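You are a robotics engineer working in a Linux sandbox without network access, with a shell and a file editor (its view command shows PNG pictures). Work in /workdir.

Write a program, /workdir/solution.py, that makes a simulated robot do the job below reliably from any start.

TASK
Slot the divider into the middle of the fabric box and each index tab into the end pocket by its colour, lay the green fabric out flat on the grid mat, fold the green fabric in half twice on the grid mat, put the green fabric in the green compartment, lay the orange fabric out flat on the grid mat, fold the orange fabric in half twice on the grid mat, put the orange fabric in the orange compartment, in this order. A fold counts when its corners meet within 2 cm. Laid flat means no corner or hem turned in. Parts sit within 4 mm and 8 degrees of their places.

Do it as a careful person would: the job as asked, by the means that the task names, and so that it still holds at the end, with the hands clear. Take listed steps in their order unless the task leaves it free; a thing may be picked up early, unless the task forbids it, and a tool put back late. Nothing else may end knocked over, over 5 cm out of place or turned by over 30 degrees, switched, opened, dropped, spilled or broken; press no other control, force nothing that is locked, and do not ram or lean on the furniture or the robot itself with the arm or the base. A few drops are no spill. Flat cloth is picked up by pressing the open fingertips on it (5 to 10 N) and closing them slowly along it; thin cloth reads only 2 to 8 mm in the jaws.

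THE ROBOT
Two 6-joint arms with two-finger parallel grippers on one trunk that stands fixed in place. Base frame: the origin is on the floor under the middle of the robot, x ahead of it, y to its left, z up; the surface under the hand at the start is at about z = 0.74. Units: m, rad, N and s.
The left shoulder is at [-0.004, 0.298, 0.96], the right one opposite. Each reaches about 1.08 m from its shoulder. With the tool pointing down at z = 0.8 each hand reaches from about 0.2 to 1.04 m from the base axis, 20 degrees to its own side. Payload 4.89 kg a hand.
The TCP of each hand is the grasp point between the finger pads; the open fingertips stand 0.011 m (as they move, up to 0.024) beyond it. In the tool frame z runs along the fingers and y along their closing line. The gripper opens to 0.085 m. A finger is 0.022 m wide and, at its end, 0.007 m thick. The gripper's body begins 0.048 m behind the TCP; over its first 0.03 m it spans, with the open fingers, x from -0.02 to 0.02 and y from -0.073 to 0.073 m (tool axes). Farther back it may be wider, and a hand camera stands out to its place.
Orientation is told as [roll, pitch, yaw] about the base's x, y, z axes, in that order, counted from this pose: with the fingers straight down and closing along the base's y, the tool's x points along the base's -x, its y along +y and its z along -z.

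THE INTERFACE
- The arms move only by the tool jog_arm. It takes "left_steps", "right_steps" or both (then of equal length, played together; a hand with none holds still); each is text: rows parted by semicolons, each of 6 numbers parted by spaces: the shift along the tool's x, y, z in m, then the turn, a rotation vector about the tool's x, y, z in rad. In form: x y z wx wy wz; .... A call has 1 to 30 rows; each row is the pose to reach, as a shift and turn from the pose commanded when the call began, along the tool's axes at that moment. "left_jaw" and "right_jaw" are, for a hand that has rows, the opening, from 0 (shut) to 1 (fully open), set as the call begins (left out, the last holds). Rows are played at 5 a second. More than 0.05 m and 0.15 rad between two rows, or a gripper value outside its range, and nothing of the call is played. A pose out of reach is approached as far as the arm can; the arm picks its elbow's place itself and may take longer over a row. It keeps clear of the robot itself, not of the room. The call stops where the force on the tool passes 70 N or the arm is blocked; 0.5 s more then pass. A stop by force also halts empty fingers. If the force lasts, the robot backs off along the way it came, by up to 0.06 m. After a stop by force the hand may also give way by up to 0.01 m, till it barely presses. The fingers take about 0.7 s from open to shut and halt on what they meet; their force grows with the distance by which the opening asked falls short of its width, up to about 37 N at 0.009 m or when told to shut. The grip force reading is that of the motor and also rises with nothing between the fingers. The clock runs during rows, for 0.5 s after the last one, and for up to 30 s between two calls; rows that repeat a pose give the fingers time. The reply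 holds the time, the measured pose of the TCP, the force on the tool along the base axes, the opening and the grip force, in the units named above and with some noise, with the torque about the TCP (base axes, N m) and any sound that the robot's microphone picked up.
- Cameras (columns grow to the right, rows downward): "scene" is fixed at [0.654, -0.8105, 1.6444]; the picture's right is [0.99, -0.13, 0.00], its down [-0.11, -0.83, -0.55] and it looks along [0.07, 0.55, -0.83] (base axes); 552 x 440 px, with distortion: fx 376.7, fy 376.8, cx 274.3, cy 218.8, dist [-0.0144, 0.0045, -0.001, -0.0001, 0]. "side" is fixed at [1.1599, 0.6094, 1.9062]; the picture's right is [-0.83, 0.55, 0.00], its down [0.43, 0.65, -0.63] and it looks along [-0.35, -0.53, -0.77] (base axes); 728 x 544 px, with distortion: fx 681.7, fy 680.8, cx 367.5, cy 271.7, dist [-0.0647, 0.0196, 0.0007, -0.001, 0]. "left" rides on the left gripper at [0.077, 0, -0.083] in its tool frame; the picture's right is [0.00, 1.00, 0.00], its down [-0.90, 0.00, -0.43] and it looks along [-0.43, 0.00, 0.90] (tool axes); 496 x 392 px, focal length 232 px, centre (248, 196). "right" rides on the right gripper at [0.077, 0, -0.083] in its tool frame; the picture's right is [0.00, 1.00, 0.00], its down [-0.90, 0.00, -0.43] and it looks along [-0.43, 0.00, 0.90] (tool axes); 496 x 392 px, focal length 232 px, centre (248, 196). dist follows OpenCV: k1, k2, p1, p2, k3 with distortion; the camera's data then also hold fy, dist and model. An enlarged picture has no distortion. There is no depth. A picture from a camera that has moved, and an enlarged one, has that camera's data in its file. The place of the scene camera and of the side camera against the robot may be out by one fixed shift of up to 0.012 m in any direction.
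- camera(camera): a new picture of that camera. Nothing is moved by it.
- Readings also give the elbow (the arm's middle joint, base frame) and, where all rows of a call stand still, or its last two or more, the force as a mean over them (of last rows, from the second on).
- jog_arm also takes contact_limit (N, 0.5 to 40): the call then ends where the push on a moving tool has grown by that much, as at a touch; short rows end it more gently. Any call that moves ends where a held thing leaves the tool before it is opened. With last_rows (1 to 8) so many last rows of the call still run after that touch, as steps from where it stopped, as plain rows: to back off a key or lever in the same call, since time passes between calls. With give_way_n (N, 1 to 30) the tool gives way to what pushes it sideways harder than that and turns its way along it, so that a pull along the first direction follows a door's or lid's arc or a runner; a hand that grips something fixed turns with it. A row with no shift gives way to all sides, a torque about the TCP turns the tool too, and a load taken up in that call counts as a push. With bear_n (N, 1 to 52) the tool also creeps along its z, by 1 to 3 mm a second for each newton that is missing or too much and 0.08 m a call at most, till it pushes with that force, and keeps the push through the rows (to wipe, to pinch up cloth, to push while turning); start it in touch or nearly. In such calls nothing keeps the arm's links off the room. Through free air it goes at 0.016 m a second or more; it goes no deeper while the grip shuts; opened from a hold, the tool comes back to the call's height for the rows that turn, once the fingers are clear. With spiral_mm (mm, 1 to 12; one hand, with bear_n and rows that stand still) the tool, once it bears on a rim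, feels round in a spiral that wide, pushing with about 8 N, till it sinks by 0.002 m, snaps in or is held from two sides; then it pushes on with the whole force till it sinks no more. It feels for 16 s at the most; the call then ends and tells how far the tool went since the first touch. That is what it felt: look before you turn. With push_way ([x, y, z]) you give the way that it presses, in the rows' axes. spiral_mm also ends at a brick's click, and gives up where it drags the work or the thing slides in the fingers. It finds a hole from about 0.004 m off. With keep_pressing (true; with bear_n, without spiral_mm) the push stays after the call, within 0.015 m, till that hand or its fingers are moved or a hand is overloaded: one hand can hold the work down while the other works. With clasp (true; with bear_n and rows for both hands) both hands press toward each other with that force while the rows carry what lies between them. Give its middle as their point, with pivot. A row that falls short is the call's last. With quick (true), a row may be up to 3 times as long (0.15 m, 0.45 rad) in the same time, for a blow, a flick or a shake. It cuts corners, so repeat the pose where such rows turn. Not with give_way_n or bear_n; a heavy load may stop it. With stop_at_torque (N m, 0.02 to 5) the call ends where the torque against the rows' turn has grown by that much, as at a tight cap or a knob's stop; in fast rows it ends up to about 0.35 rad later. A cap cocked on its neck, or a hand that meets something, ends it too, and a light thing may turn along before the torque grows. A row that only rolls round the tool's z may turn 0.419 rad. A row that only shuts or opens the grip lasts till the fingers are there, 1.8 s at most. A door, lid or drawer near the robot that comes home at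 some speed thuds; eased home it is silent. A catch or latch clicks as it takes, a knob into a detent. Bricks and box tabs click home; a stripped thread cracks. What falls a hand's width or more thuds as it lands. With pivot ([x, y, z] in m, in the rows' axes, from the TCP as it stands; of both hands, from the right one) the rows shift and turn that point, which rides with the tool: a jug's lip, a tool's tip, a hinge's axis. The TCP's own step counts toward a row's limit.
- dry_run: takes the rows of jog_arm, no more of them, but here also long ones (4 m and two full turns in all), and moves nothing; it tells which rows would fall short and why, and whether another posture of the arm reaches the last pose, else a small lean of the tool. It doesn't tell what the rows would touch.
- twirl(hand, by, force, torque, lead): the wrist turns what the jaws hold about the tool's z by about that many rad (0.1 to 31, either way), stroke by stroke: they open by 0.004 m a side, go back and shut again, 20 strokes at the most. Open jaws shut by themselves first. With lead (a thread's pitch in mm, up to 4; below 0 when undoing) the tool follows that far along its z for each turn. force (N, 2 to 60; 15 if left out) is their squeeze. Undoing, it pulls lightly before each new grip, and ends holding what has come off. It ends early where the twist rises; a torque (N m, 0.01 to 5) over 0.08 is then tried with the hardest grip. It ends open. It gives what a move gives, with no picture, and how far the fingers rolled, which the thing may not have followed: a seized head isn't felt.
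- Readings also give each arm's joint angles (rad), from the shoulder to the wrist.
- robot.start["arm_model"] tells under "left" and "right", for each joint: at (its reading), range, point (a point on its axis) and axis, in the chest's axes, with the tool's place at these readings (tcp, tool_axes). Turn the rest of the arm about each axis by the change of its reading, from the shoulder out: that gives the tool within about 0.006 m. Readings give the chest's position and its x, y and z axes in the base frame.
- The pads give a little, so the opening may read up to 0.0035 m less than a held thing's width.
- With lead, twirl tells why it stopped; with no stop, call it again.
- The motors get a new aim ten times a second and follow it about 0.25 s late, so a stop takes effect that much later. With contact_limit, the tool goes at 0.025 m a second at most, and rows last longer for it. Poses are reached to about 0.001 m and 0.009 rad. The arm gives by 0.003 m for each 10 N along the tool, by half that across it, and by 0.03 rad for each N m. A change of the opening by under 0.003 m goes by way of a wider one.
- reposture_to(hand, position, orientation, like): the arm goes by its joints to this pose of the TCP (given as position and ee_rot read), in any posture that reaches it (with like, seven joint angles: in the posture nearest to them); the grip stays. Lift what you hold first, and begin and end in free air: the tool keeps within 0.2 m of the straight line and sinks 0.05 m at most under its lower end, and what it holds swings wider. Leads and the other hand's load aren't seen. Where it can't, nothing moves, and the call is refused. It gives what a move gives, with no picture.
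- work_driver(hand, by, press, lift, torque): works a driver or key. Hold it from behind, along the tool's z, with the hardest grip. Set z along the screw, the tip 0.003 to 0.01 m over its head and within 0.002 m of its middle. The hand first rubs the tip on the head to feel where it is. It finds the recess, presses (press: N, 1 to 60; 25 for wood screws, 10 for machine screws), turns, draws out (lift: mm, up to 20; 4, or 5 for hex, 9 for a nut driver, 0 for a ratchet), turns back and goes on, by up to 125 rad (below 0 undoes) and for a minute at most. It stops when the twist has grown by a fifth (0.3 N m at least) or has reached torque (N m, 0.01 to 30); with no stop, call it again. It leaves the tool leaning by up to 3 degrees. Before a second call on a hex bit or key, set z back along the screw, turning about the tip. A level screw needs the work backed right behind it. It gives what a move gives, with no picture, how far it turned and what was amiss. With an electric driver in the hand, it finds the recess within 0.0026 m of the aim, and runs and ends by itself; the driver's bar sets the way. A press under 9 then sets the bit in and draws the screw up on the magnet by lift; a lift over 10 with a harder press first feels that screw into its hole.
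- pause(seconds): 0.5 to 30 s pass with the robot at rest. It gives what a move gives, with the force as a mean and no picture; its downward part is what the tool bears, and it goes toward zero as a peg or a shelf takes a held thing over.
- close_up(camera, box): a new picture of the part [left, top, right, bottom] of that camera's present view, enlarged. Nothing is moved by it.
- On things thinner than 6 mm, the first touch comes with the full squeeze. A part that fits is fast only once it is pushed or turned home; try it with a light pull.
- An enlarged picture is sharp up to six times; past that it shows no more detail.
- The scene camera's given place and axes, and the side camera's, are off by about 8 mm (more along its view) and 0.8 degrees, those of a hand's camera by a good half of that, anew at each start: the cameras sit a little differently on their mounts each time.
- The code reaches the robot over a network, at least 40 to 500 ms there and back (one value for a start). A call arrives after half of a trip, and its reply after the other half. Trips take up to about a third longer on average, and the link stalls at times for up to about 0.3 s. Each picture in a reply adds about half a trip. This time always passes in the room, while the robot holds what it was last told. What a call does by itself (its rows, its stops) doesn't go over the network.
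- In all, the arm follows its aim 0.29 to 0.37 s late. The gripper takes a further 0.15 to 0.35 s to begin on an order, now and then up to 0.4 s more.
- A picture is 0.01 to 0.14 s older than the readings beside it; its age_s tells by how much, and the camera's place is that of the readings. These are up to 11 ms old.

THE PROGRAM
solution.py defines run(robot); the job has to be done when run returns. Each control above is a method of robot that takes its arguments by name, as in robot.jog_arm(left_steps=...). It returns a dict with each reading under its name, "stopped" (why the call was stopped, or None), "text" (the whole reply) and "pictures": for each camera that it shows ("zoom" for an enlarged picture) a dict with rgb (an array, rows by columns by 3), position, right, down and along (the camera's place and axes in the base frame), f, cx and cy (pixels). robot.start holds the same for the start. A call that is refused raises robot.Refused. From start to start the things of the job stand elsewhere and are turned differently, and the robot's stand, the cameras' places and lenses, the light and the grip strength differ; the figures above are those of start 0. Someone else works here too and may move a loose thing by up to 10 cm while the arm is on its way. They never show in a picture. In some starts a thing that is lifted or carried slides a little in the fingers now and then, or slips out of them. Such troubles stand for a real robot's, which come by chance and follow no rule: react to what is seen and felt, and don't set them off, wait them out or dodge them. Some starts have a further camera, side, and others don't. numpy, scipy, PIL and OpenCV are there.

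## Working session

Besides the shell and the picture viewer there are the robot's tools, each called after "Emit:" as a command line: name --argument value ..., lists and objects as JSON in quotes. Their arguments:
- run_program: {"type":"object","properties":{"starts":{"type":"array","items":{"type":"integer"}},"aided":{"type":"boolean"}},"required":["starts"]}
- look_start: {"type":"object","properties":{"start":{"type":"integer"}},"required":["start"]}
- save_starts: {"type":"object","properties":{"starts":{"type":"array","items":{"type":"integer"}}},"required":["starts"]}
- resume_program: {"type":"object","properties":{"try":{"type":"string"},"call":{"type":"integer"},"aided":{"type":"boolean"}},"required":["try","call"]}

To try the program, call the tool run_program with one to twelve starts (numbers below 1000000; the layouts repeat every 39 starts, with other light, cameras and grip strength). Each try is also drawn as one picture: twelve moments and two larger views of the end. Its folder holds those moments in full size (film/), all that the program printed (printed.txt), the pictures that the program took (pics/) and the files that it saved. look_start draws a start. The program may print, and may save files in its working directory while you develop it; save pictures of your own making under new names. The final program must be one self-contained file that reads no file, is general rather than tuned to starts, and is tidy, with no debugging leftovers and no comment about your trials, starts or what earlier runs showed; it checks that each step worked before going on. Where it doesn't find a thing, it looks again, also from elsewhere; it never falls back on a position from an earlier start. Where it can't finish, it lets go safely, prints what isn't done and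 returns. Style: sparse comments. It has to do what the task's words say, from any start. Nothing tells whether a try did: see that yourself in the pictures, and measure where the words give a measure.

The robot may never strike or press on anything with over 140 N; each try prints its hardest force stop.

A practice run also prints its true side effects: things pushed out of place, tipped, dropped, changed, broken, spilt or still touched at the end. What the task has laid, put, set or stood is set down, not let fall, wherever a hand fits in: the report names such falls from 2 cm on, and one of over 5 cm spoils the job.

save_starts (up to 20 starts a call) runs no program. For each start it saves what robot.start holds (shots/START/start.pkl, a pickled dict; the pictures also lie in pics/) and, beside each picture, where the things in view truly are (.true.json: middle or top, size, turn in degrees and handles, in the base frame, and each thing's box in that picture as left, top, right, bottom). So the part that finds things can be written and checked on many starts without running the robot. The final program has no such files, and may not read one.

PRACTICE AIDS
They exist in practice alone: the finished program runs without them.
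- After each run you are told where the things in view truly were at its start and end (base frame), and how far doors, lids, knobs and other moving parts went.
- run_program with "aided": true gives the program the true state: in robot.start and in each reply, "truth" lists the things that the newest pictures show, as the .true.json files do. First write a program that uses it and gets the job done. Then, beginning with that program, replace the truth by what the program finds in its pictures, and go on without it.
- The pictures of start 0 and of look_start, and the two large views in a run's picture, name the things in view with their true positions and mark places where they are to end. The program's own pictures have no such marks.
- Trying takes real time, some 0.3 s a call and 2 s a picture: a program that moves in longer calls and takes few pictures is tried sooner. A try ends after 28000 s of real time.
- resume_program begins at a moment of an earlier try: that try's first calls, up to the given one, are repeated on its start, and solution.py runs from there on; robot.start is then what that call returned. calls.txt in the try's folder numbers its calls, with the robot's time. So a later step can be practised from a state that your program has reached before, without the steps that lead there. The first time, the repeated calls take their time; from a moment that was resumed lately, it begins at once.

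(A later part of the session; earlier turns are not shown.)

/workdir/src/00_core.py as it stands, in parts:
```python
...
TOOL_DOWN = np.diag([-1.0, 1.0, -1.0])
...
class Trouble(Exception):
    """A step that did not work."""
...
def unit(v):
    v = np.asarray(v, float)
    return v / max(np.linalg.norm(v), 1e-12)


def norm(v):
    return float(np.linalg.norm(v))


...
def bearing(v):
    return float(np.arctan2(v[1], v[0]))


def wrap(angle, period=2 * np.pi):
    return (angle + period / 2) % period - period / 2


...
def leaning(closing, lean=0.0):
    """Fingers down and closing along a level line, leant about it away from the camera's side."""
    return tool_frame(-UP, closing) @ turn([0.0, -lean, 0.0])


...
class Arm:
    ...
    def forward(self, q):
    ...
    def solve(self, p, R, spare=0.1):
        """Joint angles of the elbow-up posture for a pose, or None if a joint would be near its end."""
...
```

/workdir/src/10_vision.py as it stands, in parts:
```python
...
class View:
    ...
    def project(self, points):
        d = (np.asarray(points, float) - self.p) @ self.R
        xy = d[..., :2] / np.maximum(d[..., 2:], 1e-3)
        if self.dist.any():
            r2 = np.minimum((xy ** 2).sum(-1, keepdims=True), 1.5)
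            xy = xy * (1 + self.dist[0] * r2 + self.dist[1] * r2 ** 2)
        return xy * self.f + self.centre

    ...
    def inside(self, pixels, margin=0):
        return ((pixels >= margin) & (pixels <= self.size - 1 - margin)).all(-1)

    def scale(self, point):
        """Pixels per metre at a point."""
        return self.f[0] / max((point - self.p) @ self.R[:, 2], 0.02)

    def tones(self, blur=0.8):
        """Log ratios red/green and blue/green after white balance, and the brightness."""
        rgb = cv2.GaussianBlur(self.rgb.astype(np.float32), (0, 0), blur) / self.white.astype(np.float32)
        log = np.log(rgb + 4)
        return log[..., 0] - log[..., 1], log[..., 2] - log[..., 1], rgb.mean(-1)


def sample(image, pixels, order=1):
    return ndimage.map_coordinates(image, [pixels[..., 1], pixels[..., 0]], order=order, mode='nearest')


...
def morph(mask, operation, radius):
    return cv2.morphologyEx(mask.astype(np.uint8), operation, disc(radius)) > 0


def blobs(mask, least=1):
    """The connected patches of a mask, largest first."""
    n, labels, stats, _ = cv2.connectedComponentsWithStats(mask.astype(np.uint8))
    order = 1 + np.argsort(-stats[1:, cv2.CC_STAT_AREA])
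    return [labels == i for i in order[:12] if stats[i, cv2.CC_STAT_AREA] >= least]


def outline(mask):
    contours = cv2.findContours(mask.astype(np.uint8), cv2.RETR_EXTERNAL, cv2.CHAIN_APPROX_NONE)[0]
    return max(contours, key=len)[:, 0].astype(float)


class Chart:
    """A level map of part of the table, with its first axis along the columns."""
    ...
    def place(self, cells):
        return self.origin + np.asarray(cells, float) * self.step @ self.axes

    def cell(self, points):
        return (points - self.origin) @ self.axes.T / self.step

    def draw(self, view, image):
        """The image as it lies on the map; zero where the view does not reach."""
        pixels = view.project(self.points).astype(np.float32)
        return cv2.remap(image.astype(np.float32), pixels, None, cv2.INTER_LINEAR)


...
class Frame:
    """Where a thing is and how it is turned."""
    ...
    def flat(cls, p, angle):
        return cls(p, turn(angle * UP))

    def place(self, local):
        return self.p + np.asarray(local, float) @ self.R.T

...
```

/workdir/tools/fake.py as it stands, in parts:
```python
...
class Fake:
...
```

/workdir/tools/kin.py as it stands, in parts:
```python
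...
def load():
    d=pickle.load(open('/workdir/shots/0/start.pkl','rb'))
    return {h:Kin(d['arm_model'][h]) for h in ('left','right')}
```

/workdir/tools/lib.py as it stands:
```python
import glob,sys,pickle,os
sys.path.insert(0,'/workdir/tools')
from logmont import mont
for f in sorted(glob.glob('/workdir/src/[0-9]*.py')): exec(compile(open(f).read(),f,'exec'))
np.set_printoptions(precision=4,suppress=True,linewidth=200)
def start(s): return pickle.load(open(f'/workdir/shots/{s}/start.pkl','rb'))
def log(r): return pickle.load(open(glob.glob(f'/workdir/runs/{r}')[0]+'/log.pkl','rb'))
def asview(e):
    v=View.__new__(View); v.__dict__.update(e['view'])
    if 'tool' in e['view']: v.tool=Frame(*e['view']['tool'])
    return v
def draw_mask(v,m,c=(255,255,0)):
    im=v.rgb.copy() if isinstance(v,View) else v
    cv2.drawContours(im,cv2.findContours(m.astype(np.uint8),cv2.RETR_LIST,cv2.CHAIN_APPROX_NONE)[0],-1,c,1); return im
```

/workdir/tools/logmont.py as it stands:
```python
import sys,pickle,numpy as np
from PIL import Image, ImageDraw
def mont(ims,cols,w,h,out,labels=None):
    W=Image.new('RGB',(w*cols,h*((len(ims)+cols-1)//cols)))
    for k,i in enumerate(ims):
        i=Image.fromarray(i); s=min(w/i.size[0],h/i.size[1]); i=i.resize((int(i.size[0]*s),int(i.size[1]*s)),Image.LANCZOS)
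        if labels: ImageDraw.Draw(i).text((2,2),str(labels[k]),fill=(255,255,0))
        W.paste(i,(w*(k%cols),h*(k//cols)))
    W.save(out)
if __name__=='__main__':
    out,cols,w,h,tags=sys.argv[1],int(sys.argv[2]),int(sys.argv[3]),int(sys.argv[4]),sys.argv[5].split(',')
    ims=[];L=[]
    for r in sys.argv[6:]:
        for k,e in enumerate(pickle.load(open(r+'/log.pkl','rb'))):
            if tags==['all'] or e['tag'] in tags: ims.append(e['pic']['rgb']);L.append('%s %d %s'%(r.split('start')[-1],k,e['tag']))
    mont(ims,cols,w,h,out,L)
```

View /workdir/view/a.png

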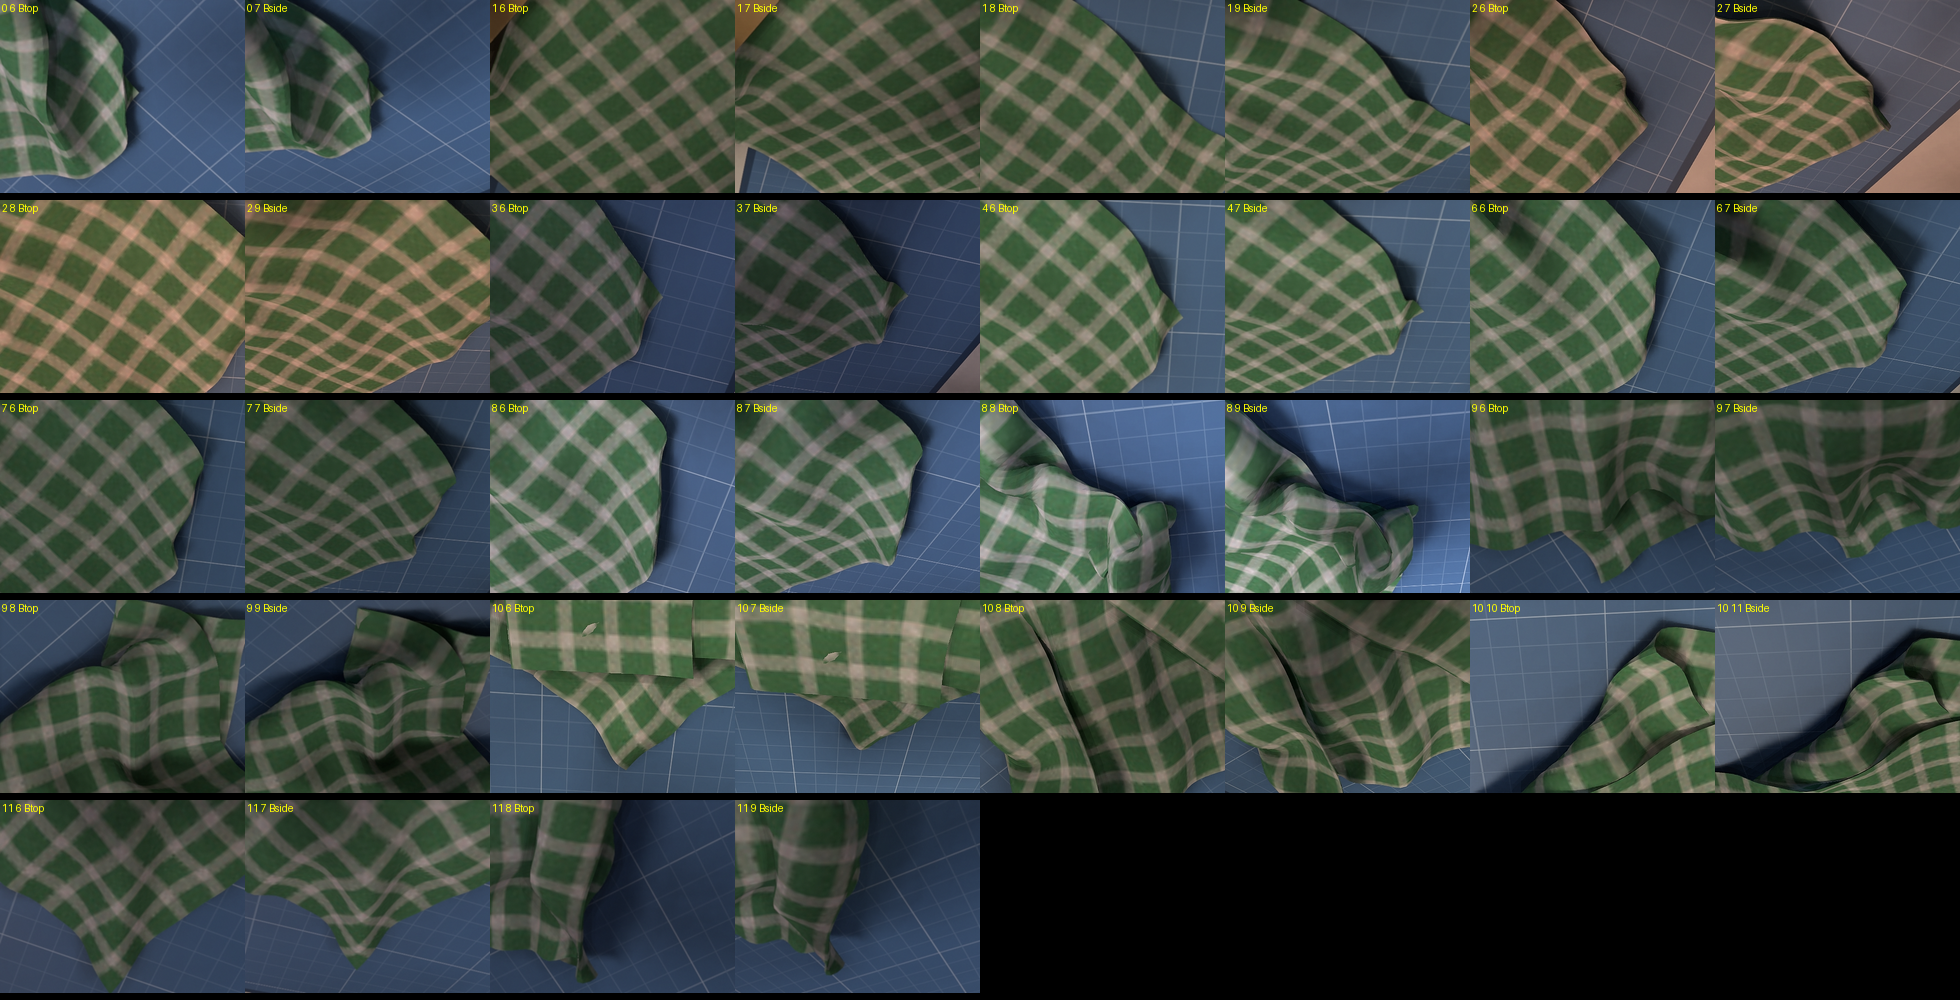

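View /workdir/view/b.png

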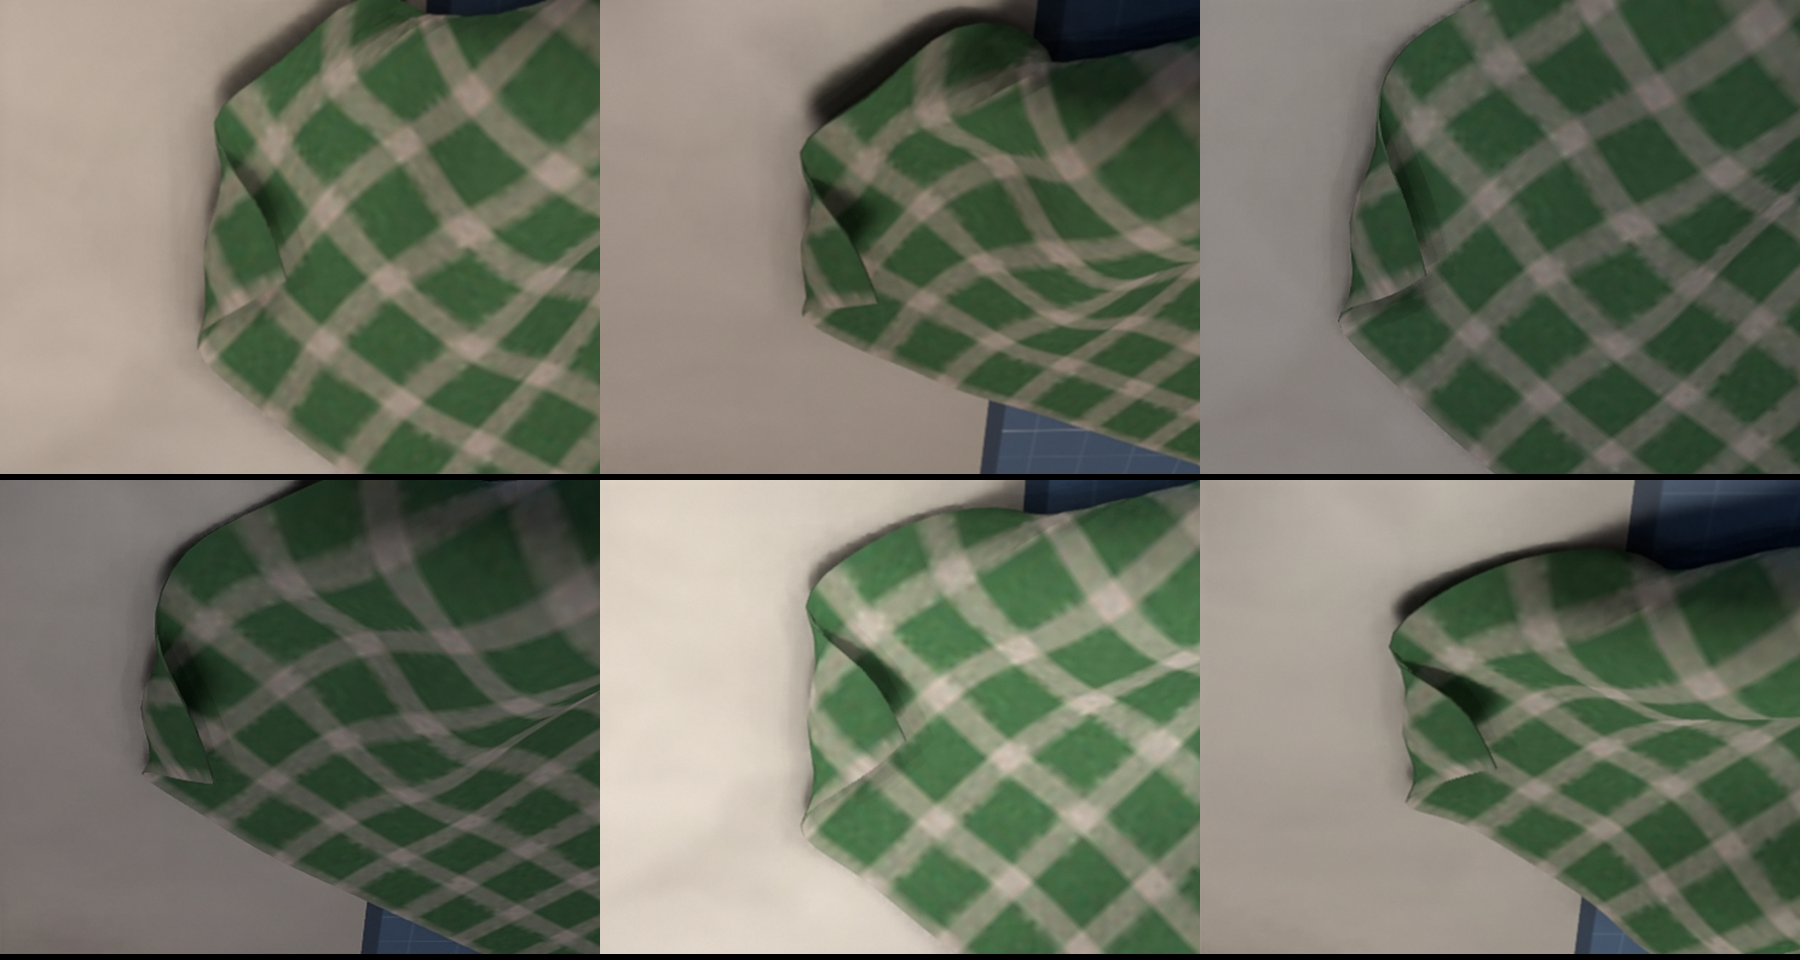

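```bash
cd /workdir && cat > /tmp/z.py <<'E'
import sys; sys.path.insert(0,'/workdir/tools')
from fake import *
f=Fake(0); b=f.b
M=Frame.flat([.725,-.226,.74],np.radians(-9))
for h,p in (('left',M.place([-.1,.1,.025])),('right',M.place([.1,.1,.025]))):
    q=b.arms[h].solve(p,TOOL_DOWN); x,R,pts,ax=b.arms[h].forward(q); print(h,q,x); print(np.c_[pts,ax])
E
python3 /tmp/z.py; grep -rn -i -A6 "dry_run\|fall short" runs/003_start0/printed.txt runs/004_start0/printed.txt | cut -c1-400 | head -30; ls runs/005_start1; python3 - <<'E'
import pickle
for r in ('005_start0','005_start1'):
    print([(i,e['tag'],e.get('cam')) for i,e in enumerate(pickle.load(open(f'/workdir/runs/{r}/log.pkl','rb')))])
E
```

```text
left [0.5692 0.9367 1.1835 2.1202 1.5708 0.5694] [ 0.6419 -0.1116  0.765 ]
[[ 0.0599  0.42    0.96    0.      0.     -1.    ]
 [-0.0145  0.3037  0.96    0.5391  0.8423  0.    ]
 [ 0.3445  0.2295  1.2117  0.5391  0.8423 -0.    ]
 [ 0.6261  0.0493  1.0071 -0.5391 -0.8423  0.    ]
 [ 0.5576 -0.0576  1.0071  0.8423 -0.5391  0.    ]
 [ 0.6419 -0.1116  0.9071 -0.      0.      1.    ]]
right [0.1791 1.0294 0.9955 2.0249 1.5707 0.1788] [ 0.8394 -0.1429  0.765 ]
[[ 0.0597 -0.42    0.96    0.      0.      1.    ]
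 [ 0.0352 -0.2842  0.96   -0.1779  0.984   0.    ]
 [ 0.4169 -0.3483  1.1791 -0.1779  0.984  -0.    ]
 [ 0.7636 -0.2856  1.0071  0.1779 -0.984   0.    ]
 [ 0.741  -0.1606  1.0071 -0.984  -0.1779 -0.    ]
 [ 0.8394 -0.1429  0.9071  0.      0.     -1.    ]]
runs/003_start0/printed.txt:25:right hand would fall short: row 1 (row 1: joint 3 at its end (1 is at the shoulder); short by 0.133 m and 0.0 rad; no clear posture reaches the last pose from here)
runs/003_start0/printed.txt-26-every row is in reach
calls.txt
film
film.png
log.pkl
notes.txt
pics
printed.txt
solution.py
[(0, '', 'scene'), (1, 'turn', 'left'), (2, 'turn', 'left'), (3, 'turn', 'left'), (4, 'turn', 'left'), (5, 'turn', 'left'), (6, 'turn', 'left'), (7, 'turn', 'left'), (8, 'own', 'right'), (9, 'laid', 'right'), (10, 'turn', 'left'), (11, 'turn', 'left'), (12, 'turn', 'left'), (13, 'turn', 'left'), (14, 'turn', 'left'), (15, 'turn', 'left'), (16, 'turn', 'left'), (17, 'own', 'right'), (18, 'laid', 'right'), (19, 'turn', 'left'), (20, 'turn', 'left'), (21, 'turn', 'left'), (22, 'turn', 'left'), (23, 'turn', 'left'), (24, 'turn', 'left'), (25, 'turn', 'left'), (26, 'own', 'right'), (27, 'laid', 'right')]
[(0, '', 'scene'), (1, 'turn', 'left'), (2, 'turn', 'left'), (3, 'turn', 'left'), (4, 'turn', 'left'), (5, 'turn', 'left'), (6, 'turn', 'left'), (7, 'turn', 'left'), (8, 'own', 'right'), (9, 'laid', 'right'), (10, 'turn', 'left'), (11, 'turn', 'left'), (12, 'turn', 'left'), (13, 'turn', 'left'), (14, 'turn', 'left'), (15, 'turn', 'left'), (16, 'turn', 'left'), (17, 'own', 'right'), (18, 'laid', 'right'), (19, 'turn', 'left'), (20, 'turn', 'left'), (21, 'turn', 'left'), (22, 'turn', 'left'), (23, 'turn', 'left'), (24, 'turn', 'left'), (25, 'turn', 'left'), (26, 'own', 'right'), (27, 'laid', 'right')]
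```

```bash
cd /workdir && cat > src/30_cloth.py <<'E'


# ---------------------------------------------------------------- seeing the fabrics

SIDE = 0.245


def dyed(view, colour):
    red, blue, bright = view.tones()
    if colour == 'green':
        return (red < -0.13) & (blue < -0.06) & (bright > 12)
    return (red > 0.22) & (blue < -0.08) & (blue > -1.55 * red) & (bright > 12)


def cloth_mask(view, colour, near, allowed=True):
    """The fabric's pixels: its dyed squares or stripes, and the pale threads among them."""
    mm = view.scale(near) / 1000
    core = morph(dyed(view, colour) & allowed, cv2.MORPH_OPEN, 0.6 * mm)
    fringe = morph(core, cv2.MORPH_DILATE, 5.5 * mm)
    bluish = view.tones()[1] > 0.11
    around = [cv2.GaussianBlur((m & ~fringe).astype(np.float32), (0, 0), 4 * mm) for m in (bluish, ~bluish)]
    mask = morph(core, cv2.MORPH_CLOSE, 6 * mm) | (fringe & (around[0] > 4 * around[1]))
    return morph(mask & ~bluish, cv2.MORPH_CLOSE, 1.2 * mm)


def fit_line(points):
    """A point on the line through most of the points, and its direction in their order."""
    x, y, px, py = cv2.fitLine(points[:, :2].astype(np.float32) * 1000, cv2.DIST_HUBER, 1.0, 0.01, 0.01).ravel()
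    along = np.array([x, y, 0.0])
    return np.array([px / 1000, py / 1000, points[0, 2]]), along * np.sign(along @ (points[-1] - points[0]))


def crossing(first, second):
    (p, a), (q, b) = first, second
    return p + a * np.cross(q - p, b)[2] / np.cross(a, b)[2]


class Corner:
    """Where two hems meet, or would meet if the tip were not turned in."""

    def __init__(self, tip, inward, index, missing=0.0, merit=0.0):
        self.tip, self.inward, self.index, self.missing, self.merit = tip, inward, index, missing, merit


class Cloth:
    """A fabric as it lies in one picture: its outline, hems and corners."""

    def __init__(self, view, colour, near, half=0.27, free=None):
        self.chart = chart = Chart(near, (half, half), 0.001)
        mask = chart.draw(view, cloth_mask(view, colour, near)) > 0.5
        patches = blobs(mask if free is None else mask & free(chart.points), 400)
        if not patches:
            raise Trouble('the %s fabric is not in view' % colour)
        self.mask = ndimage.binary_fill_holes(patches[0])
        self.area = self.mask.sum() * chart.step ** 2
        self.middle = chart.points[self.mask].mean(0)
        edge = outline(self.mask)[::-1]
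        run = np.r_[0, np.cumsum(np.linalg.norm(np.diff(edge, axis=0), axis=1))]
        edge = np.column_stack([np.interp(np.arange(run[-1]), run, c) for c in edge.T])
        self.edge = chart.place(ndimage.gaussian_filter1d(edge, 1.0, axis=0, mode='wrap'))
        self.seen = view.inside(view.project(self.edge), 3) & (np.abs(self.edge - near).max(1) < half - 0.004)
        self.read_weave(view)
        self.corners = self.find_corners()

    def read_weave(self, view):
        """Marks the stretches of the outline that run with the pattern, as hems do and most folds do not."""
        ink = self.chart.draw(view, np.log(view.rgb[..., 2] + 4.0))
        ink = cv2.GaussianBlur(ink, (0, 0), 1.0)
        slope = (cv2.Sobel(ink, -1, 1, 0) + 1j * cv2.Sobel(ink, -1, 0, 1)) * morph(self.mask, cv2.MORPH_ERODE, 3)
        self.weave = np.abs(slope) * np.exp(4j * np.angle(slope))
        cells = self.chart.cell(self.edge)
        local = sum(k * sample(cv2.GaussianBlur(part, (0, 0), 6), cells) for k, part in ((1, self.weave.real), (1j, self.weave.imag)))
        along = np.roll(self.edge, -7, 0) - np.roll(self.edge, 7, 0)
        slant = np.abs(wrap(np.arctan2(along[:, 1], along[:, 0]) - np.angle(local) / 4, np.pi / 2))
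        self.hem = (slant < 0.25) & self.seen

    def evenness(self, point, radius, angle):
        """How well the pattern round a point keeps to the axes at an angle."""
        x, y = self.chart.cell(point).astype(int)
        r = int(radius / self.chart.step)
        patch = self.weave[max(y - r, 0):y + r, max(x - r, 0):x + r]
        return float((patch * np.exp(-4j * angle)).real.sum() / (np.abs(patch).sum() + 1e-9))

    def stretch(self, first, last):
        return np.arange(first, last) % len(self.edge)

    def find_corners(self):
        along = np.roll(self.edge, -8, 0) - np.roll(self.edge, 8, 0)
        before, after = np.roll(along, 22, 0), np.roll(along, -22, 0)
        bend = np.arctan2(np.cross(before, after)[:, 2], (before * after).sum(1))
        found = []
        for i in np.flatnonzero((bend > 0.7) & self.seen)[::3]:
            for gap, length in ((4, 24), (6, 44), (16, 40), (28, 40)):
                sides = self.stretch(i - gap - length, i - gap), self.stretch(i + gap, i + gap + length)
                hem = min(self.hem[side].mean() for side in sides)
                if hem < 0.6:
                    continue
                lines = [fit_line(self.edge[side]) for side in sides]
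                if np.cross(lines[0][1], lines[1][1])[2] < 0.92:
                    continue
                tip, inward = crossing(*lines), unit(lines[1][1] - lines[0][1])
                ragged = max(np.abs(np.cross(self.edge[side] - p, a)[:, 2]).mean() for side, (p, a) in zip(sides, lines))
                missing = max(((self.edge[self.stretch(i - gap, i + gap)] - tip) @ inward).min(), 0.0)
                even = self.evenness(tip + inward * (0.03 + missing / 2), 0.014, bearing(inward) + np.pi / 4)
                merit = hem * even * min(1.0, 0.6 + length / 100) - 150 * ragged - 10 * missing
                found.append(Corner(tip, inward, i, missing, merit))
        corners = []
        for corner in sorted(found, key=lambda c: -c.merit):
            if corner.merit > 0.1 and all(norm(corner.tip - c.tip) > 0.04 for c in corners):
                corners.append(corner)
        return corners

    def joined(self, first, second):
        """Whether one whole hem is seen to run from the first corner to the second."""
        side = self.stretch(first.index, first.index + (second.index - first.index) % len(self.edge))
        return abs(len(side) * self.chart.step / SIDE - 1) < 0.15 and self.hem[side[15:-15]].mean() > 0.75
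E
cat > src/31_tmp.py <<'E'
FINGERTIP = 0.0245
def fingertip_pose(point, closing, lean=0.0):
    """The tool's pose that puts the lowest edge of the fingertips at a point."""
    R = leaning(closing, lean)
    return point - R @ [0.009 * np.clip(lean / 0.2, -1, 1), 0, FINGERTIP], R
E
cat >> tools/lib.py <<'E'
MATF=Frame.flat([.725,-.226,.742],np.radians(-9))
def draw_cloth(v,c,crop=True):
    px=v.project(c.chart.points).astype(np.float32); im=cv2.remap(v.rgb,px,None,cv2.INTER_LINEAR)
    for p,h in zip(c.chart.cell(c.edge),c.hem): cv2.circle(im,tuple(int(round(x)) for x in p),0,(255,255,0) if h else (255,0,255),-1)
    for k in c.corners:
        a,b=(tuple(int(x) for x in c.chart.cell(q)) for q in (k.tip,k.tip+0.03*k.inward)); cv2.line(im,a,b,(255,0,0),2)
    for k in c.corners:
        for j in c.corners:
            if k is not j and c.joined(k,j): cv2.line(im,*[tuple(int(x) for x in c.chart.cell(q.tip+0.03*q.inward)) for q in (k,j)],(0,255,255),1)
    im=im[::-1].copy()
    for k in c.corners:
        x,y=c.chart.cell(k.tip+0.04*k.inward); cv2.putText(im,'%.2f/%d'%(k.merit,k.missing*1000),(int(x)-30,im.shape[0]-int(y)),0,0.45,(255,255,255),2); cv2.putText(im,'%.2f/%d'%(k.merit,k.missing*1000),(int(x)-30,im.shape[0]-int(y)),0,0.45,(0,0,0),1)
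    if crop:
        x,y=c.chart.cell(c.middle); y=im.shape[0]-y; r=190
        im=cv2.getRectSubPix(im,(2*r,2*r),(float(x),float(y)))
    return im
def colour_of(v):
    ch=Chart(MATF.p,(.13,.13),.003); return max(('green','orange'),key=lambda c:ch.draw(v,dyed(v,c)).sum())
E
cat > /tmp/z.py <<'E'
import sys,time; sys.path.insert(0,'/workdir/tools')
from lib import *
ims=[];L=[]
for r in [f'006_start{s}' for s in range(8)]+[f'008_start{s}' for s in (0,1,2,4,5,8,9,10,11)]:
    for e in log(r):
        if e['tag']=='flat' or (e['tag']=='triangle' and r[-1] in '157'):
            v=asview(e); t=time.time(); c=Cloth(v,colour_of(v),MATF.p,free=lambda p:MATF.local(p)[...,1]<0.19)
            ims.append(draw_cloth(v,c)); L.append('%s %.3f %.1fs'%(r,c.area,time.time()-t))
mont(ims[:28],7,285,285,'view/a.png',L)
E
python3 /tmp/z.py
```

```text
(no output)
```

View /workdir/view/a.png

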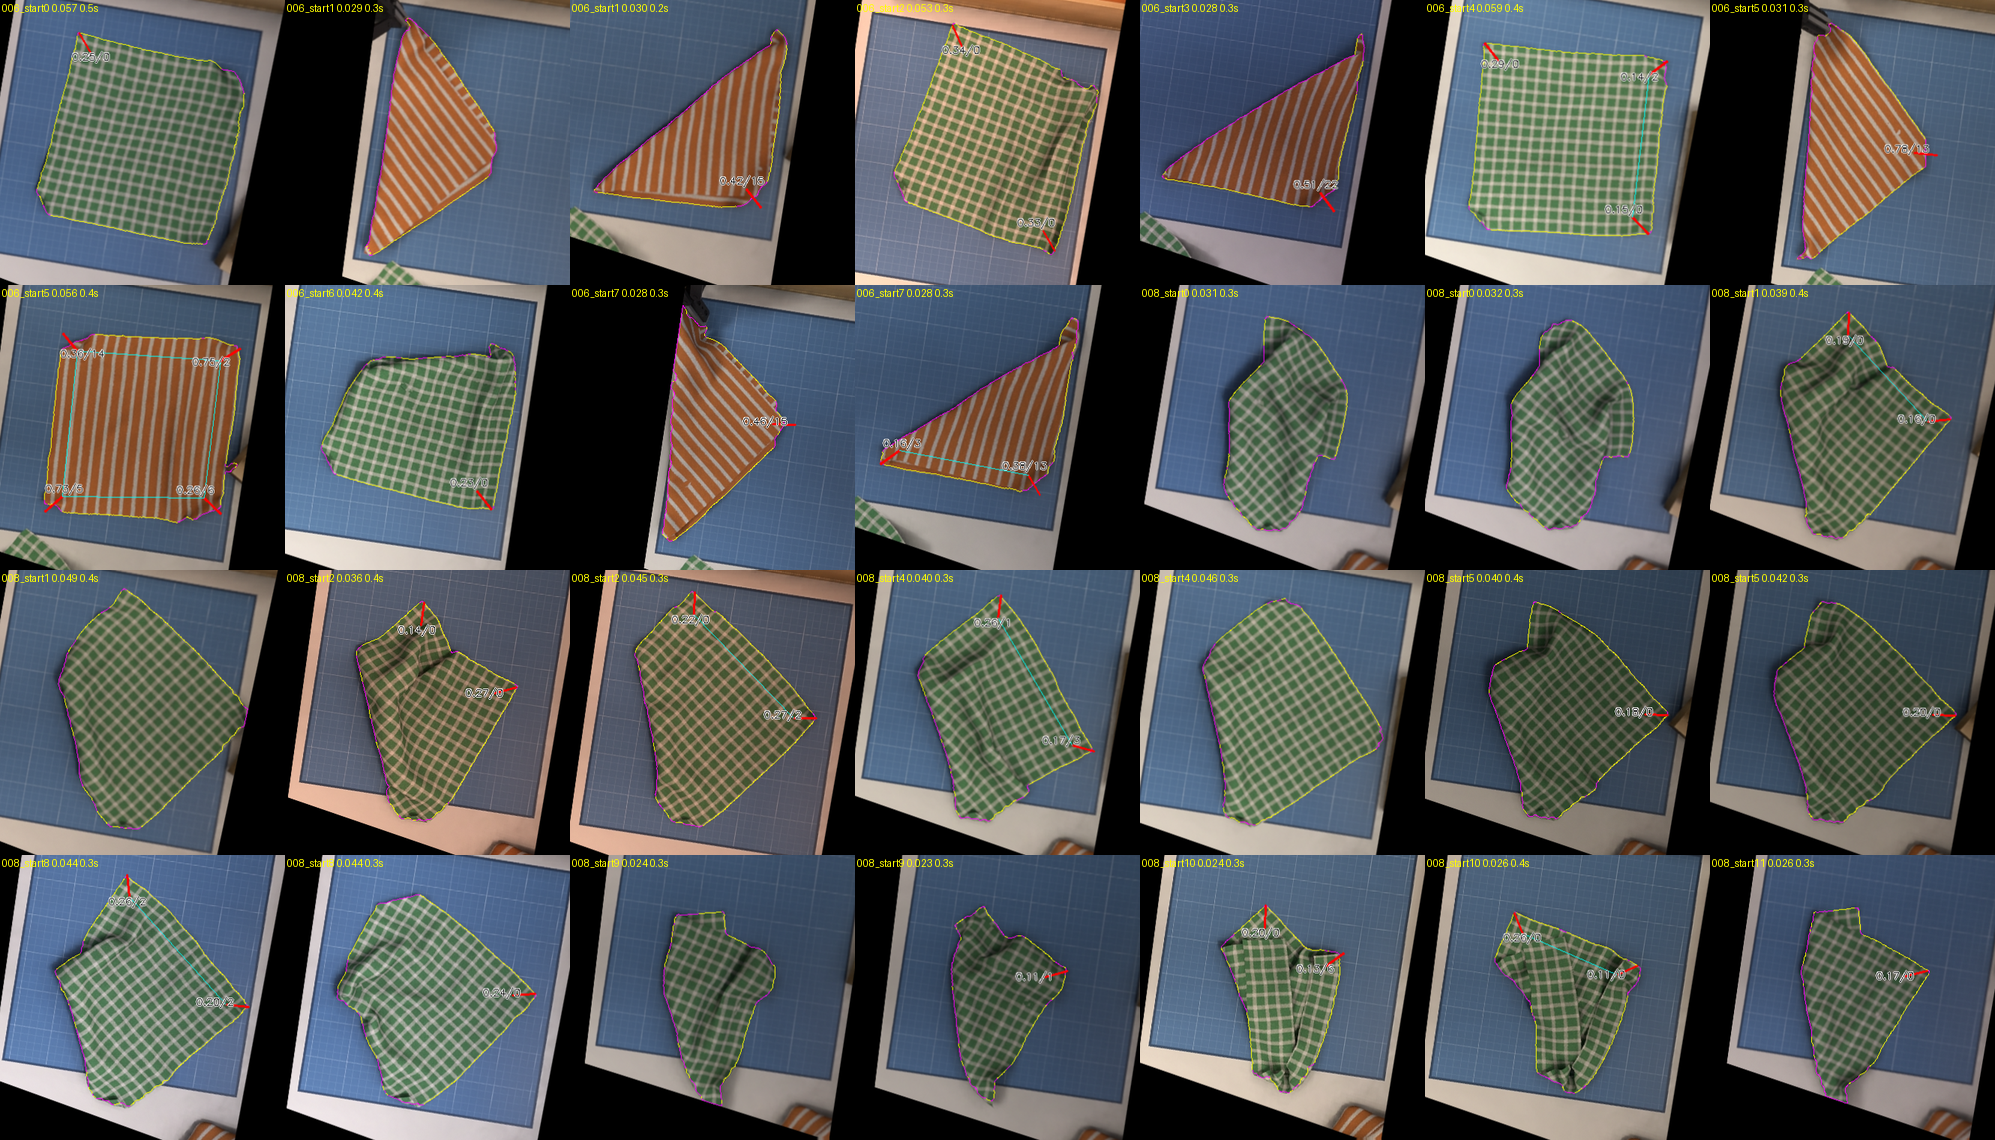

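```bash
cd /workdir && python3 - <<'E'
s=open('src/30_cloth.py').read()
i=s.index('    def evenness'); j=s.index('    def stretch')
s=s[:i]+'''    def evenness(self, tip, first, second):
        """How much of the pattern inside a corner is explained by threads along its two hems."""
        steps = np.arange(0.0, 0.032, 0.001)
        patch = sample(self.ink, self.chart.cell(tip + steps[:, None, None] * first + steps[:, None] * second))
        return float((patch.mean(0).var() + patch.mean(1).var()) / (patch.var() + 1e-6))

'''+s[j:]
s=s.replace('''        ink = cv2.GaussianBlur(ink, (0, 0), 1.0)
''','''        self.ink = ink = cv2.GaussianBlur(ink, (0, 0), 1.0) - cv2.GaussianBlur(ink, (0, 0), 6.0)
''').replace("self.weave = np.abs(slope) * np.exp","weave = np.abs(slope) ** 2 * np.exp").replace("self.weave.real","weave.real").replace("self.weave.imag","weave.imag")
s=s.replace("even = self.evenness(tip + inward * (0.03 + missing / 2), 0.014, bearing(inward) + np.pi / 4)","even = self.evenness(tip + inward * (0.01 + missing), -lines[0][1], lines[1][1])")
s=s.replace("merit = hem * even * min(1.0, 0.6 + length / 100) - 150 * ragged - 10 * missing","merit = hem * np.sqrt(even) * min(1.0, 0.6 + length / 100) - 150 * ragged - 10 * missing")
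s=s.replace("SIDE = 0.245","SIDE = 0.25")
open('src/30_cloth.py','w').write(s)
E
python3 /tmp/z.py
```

```text
(no output)
```

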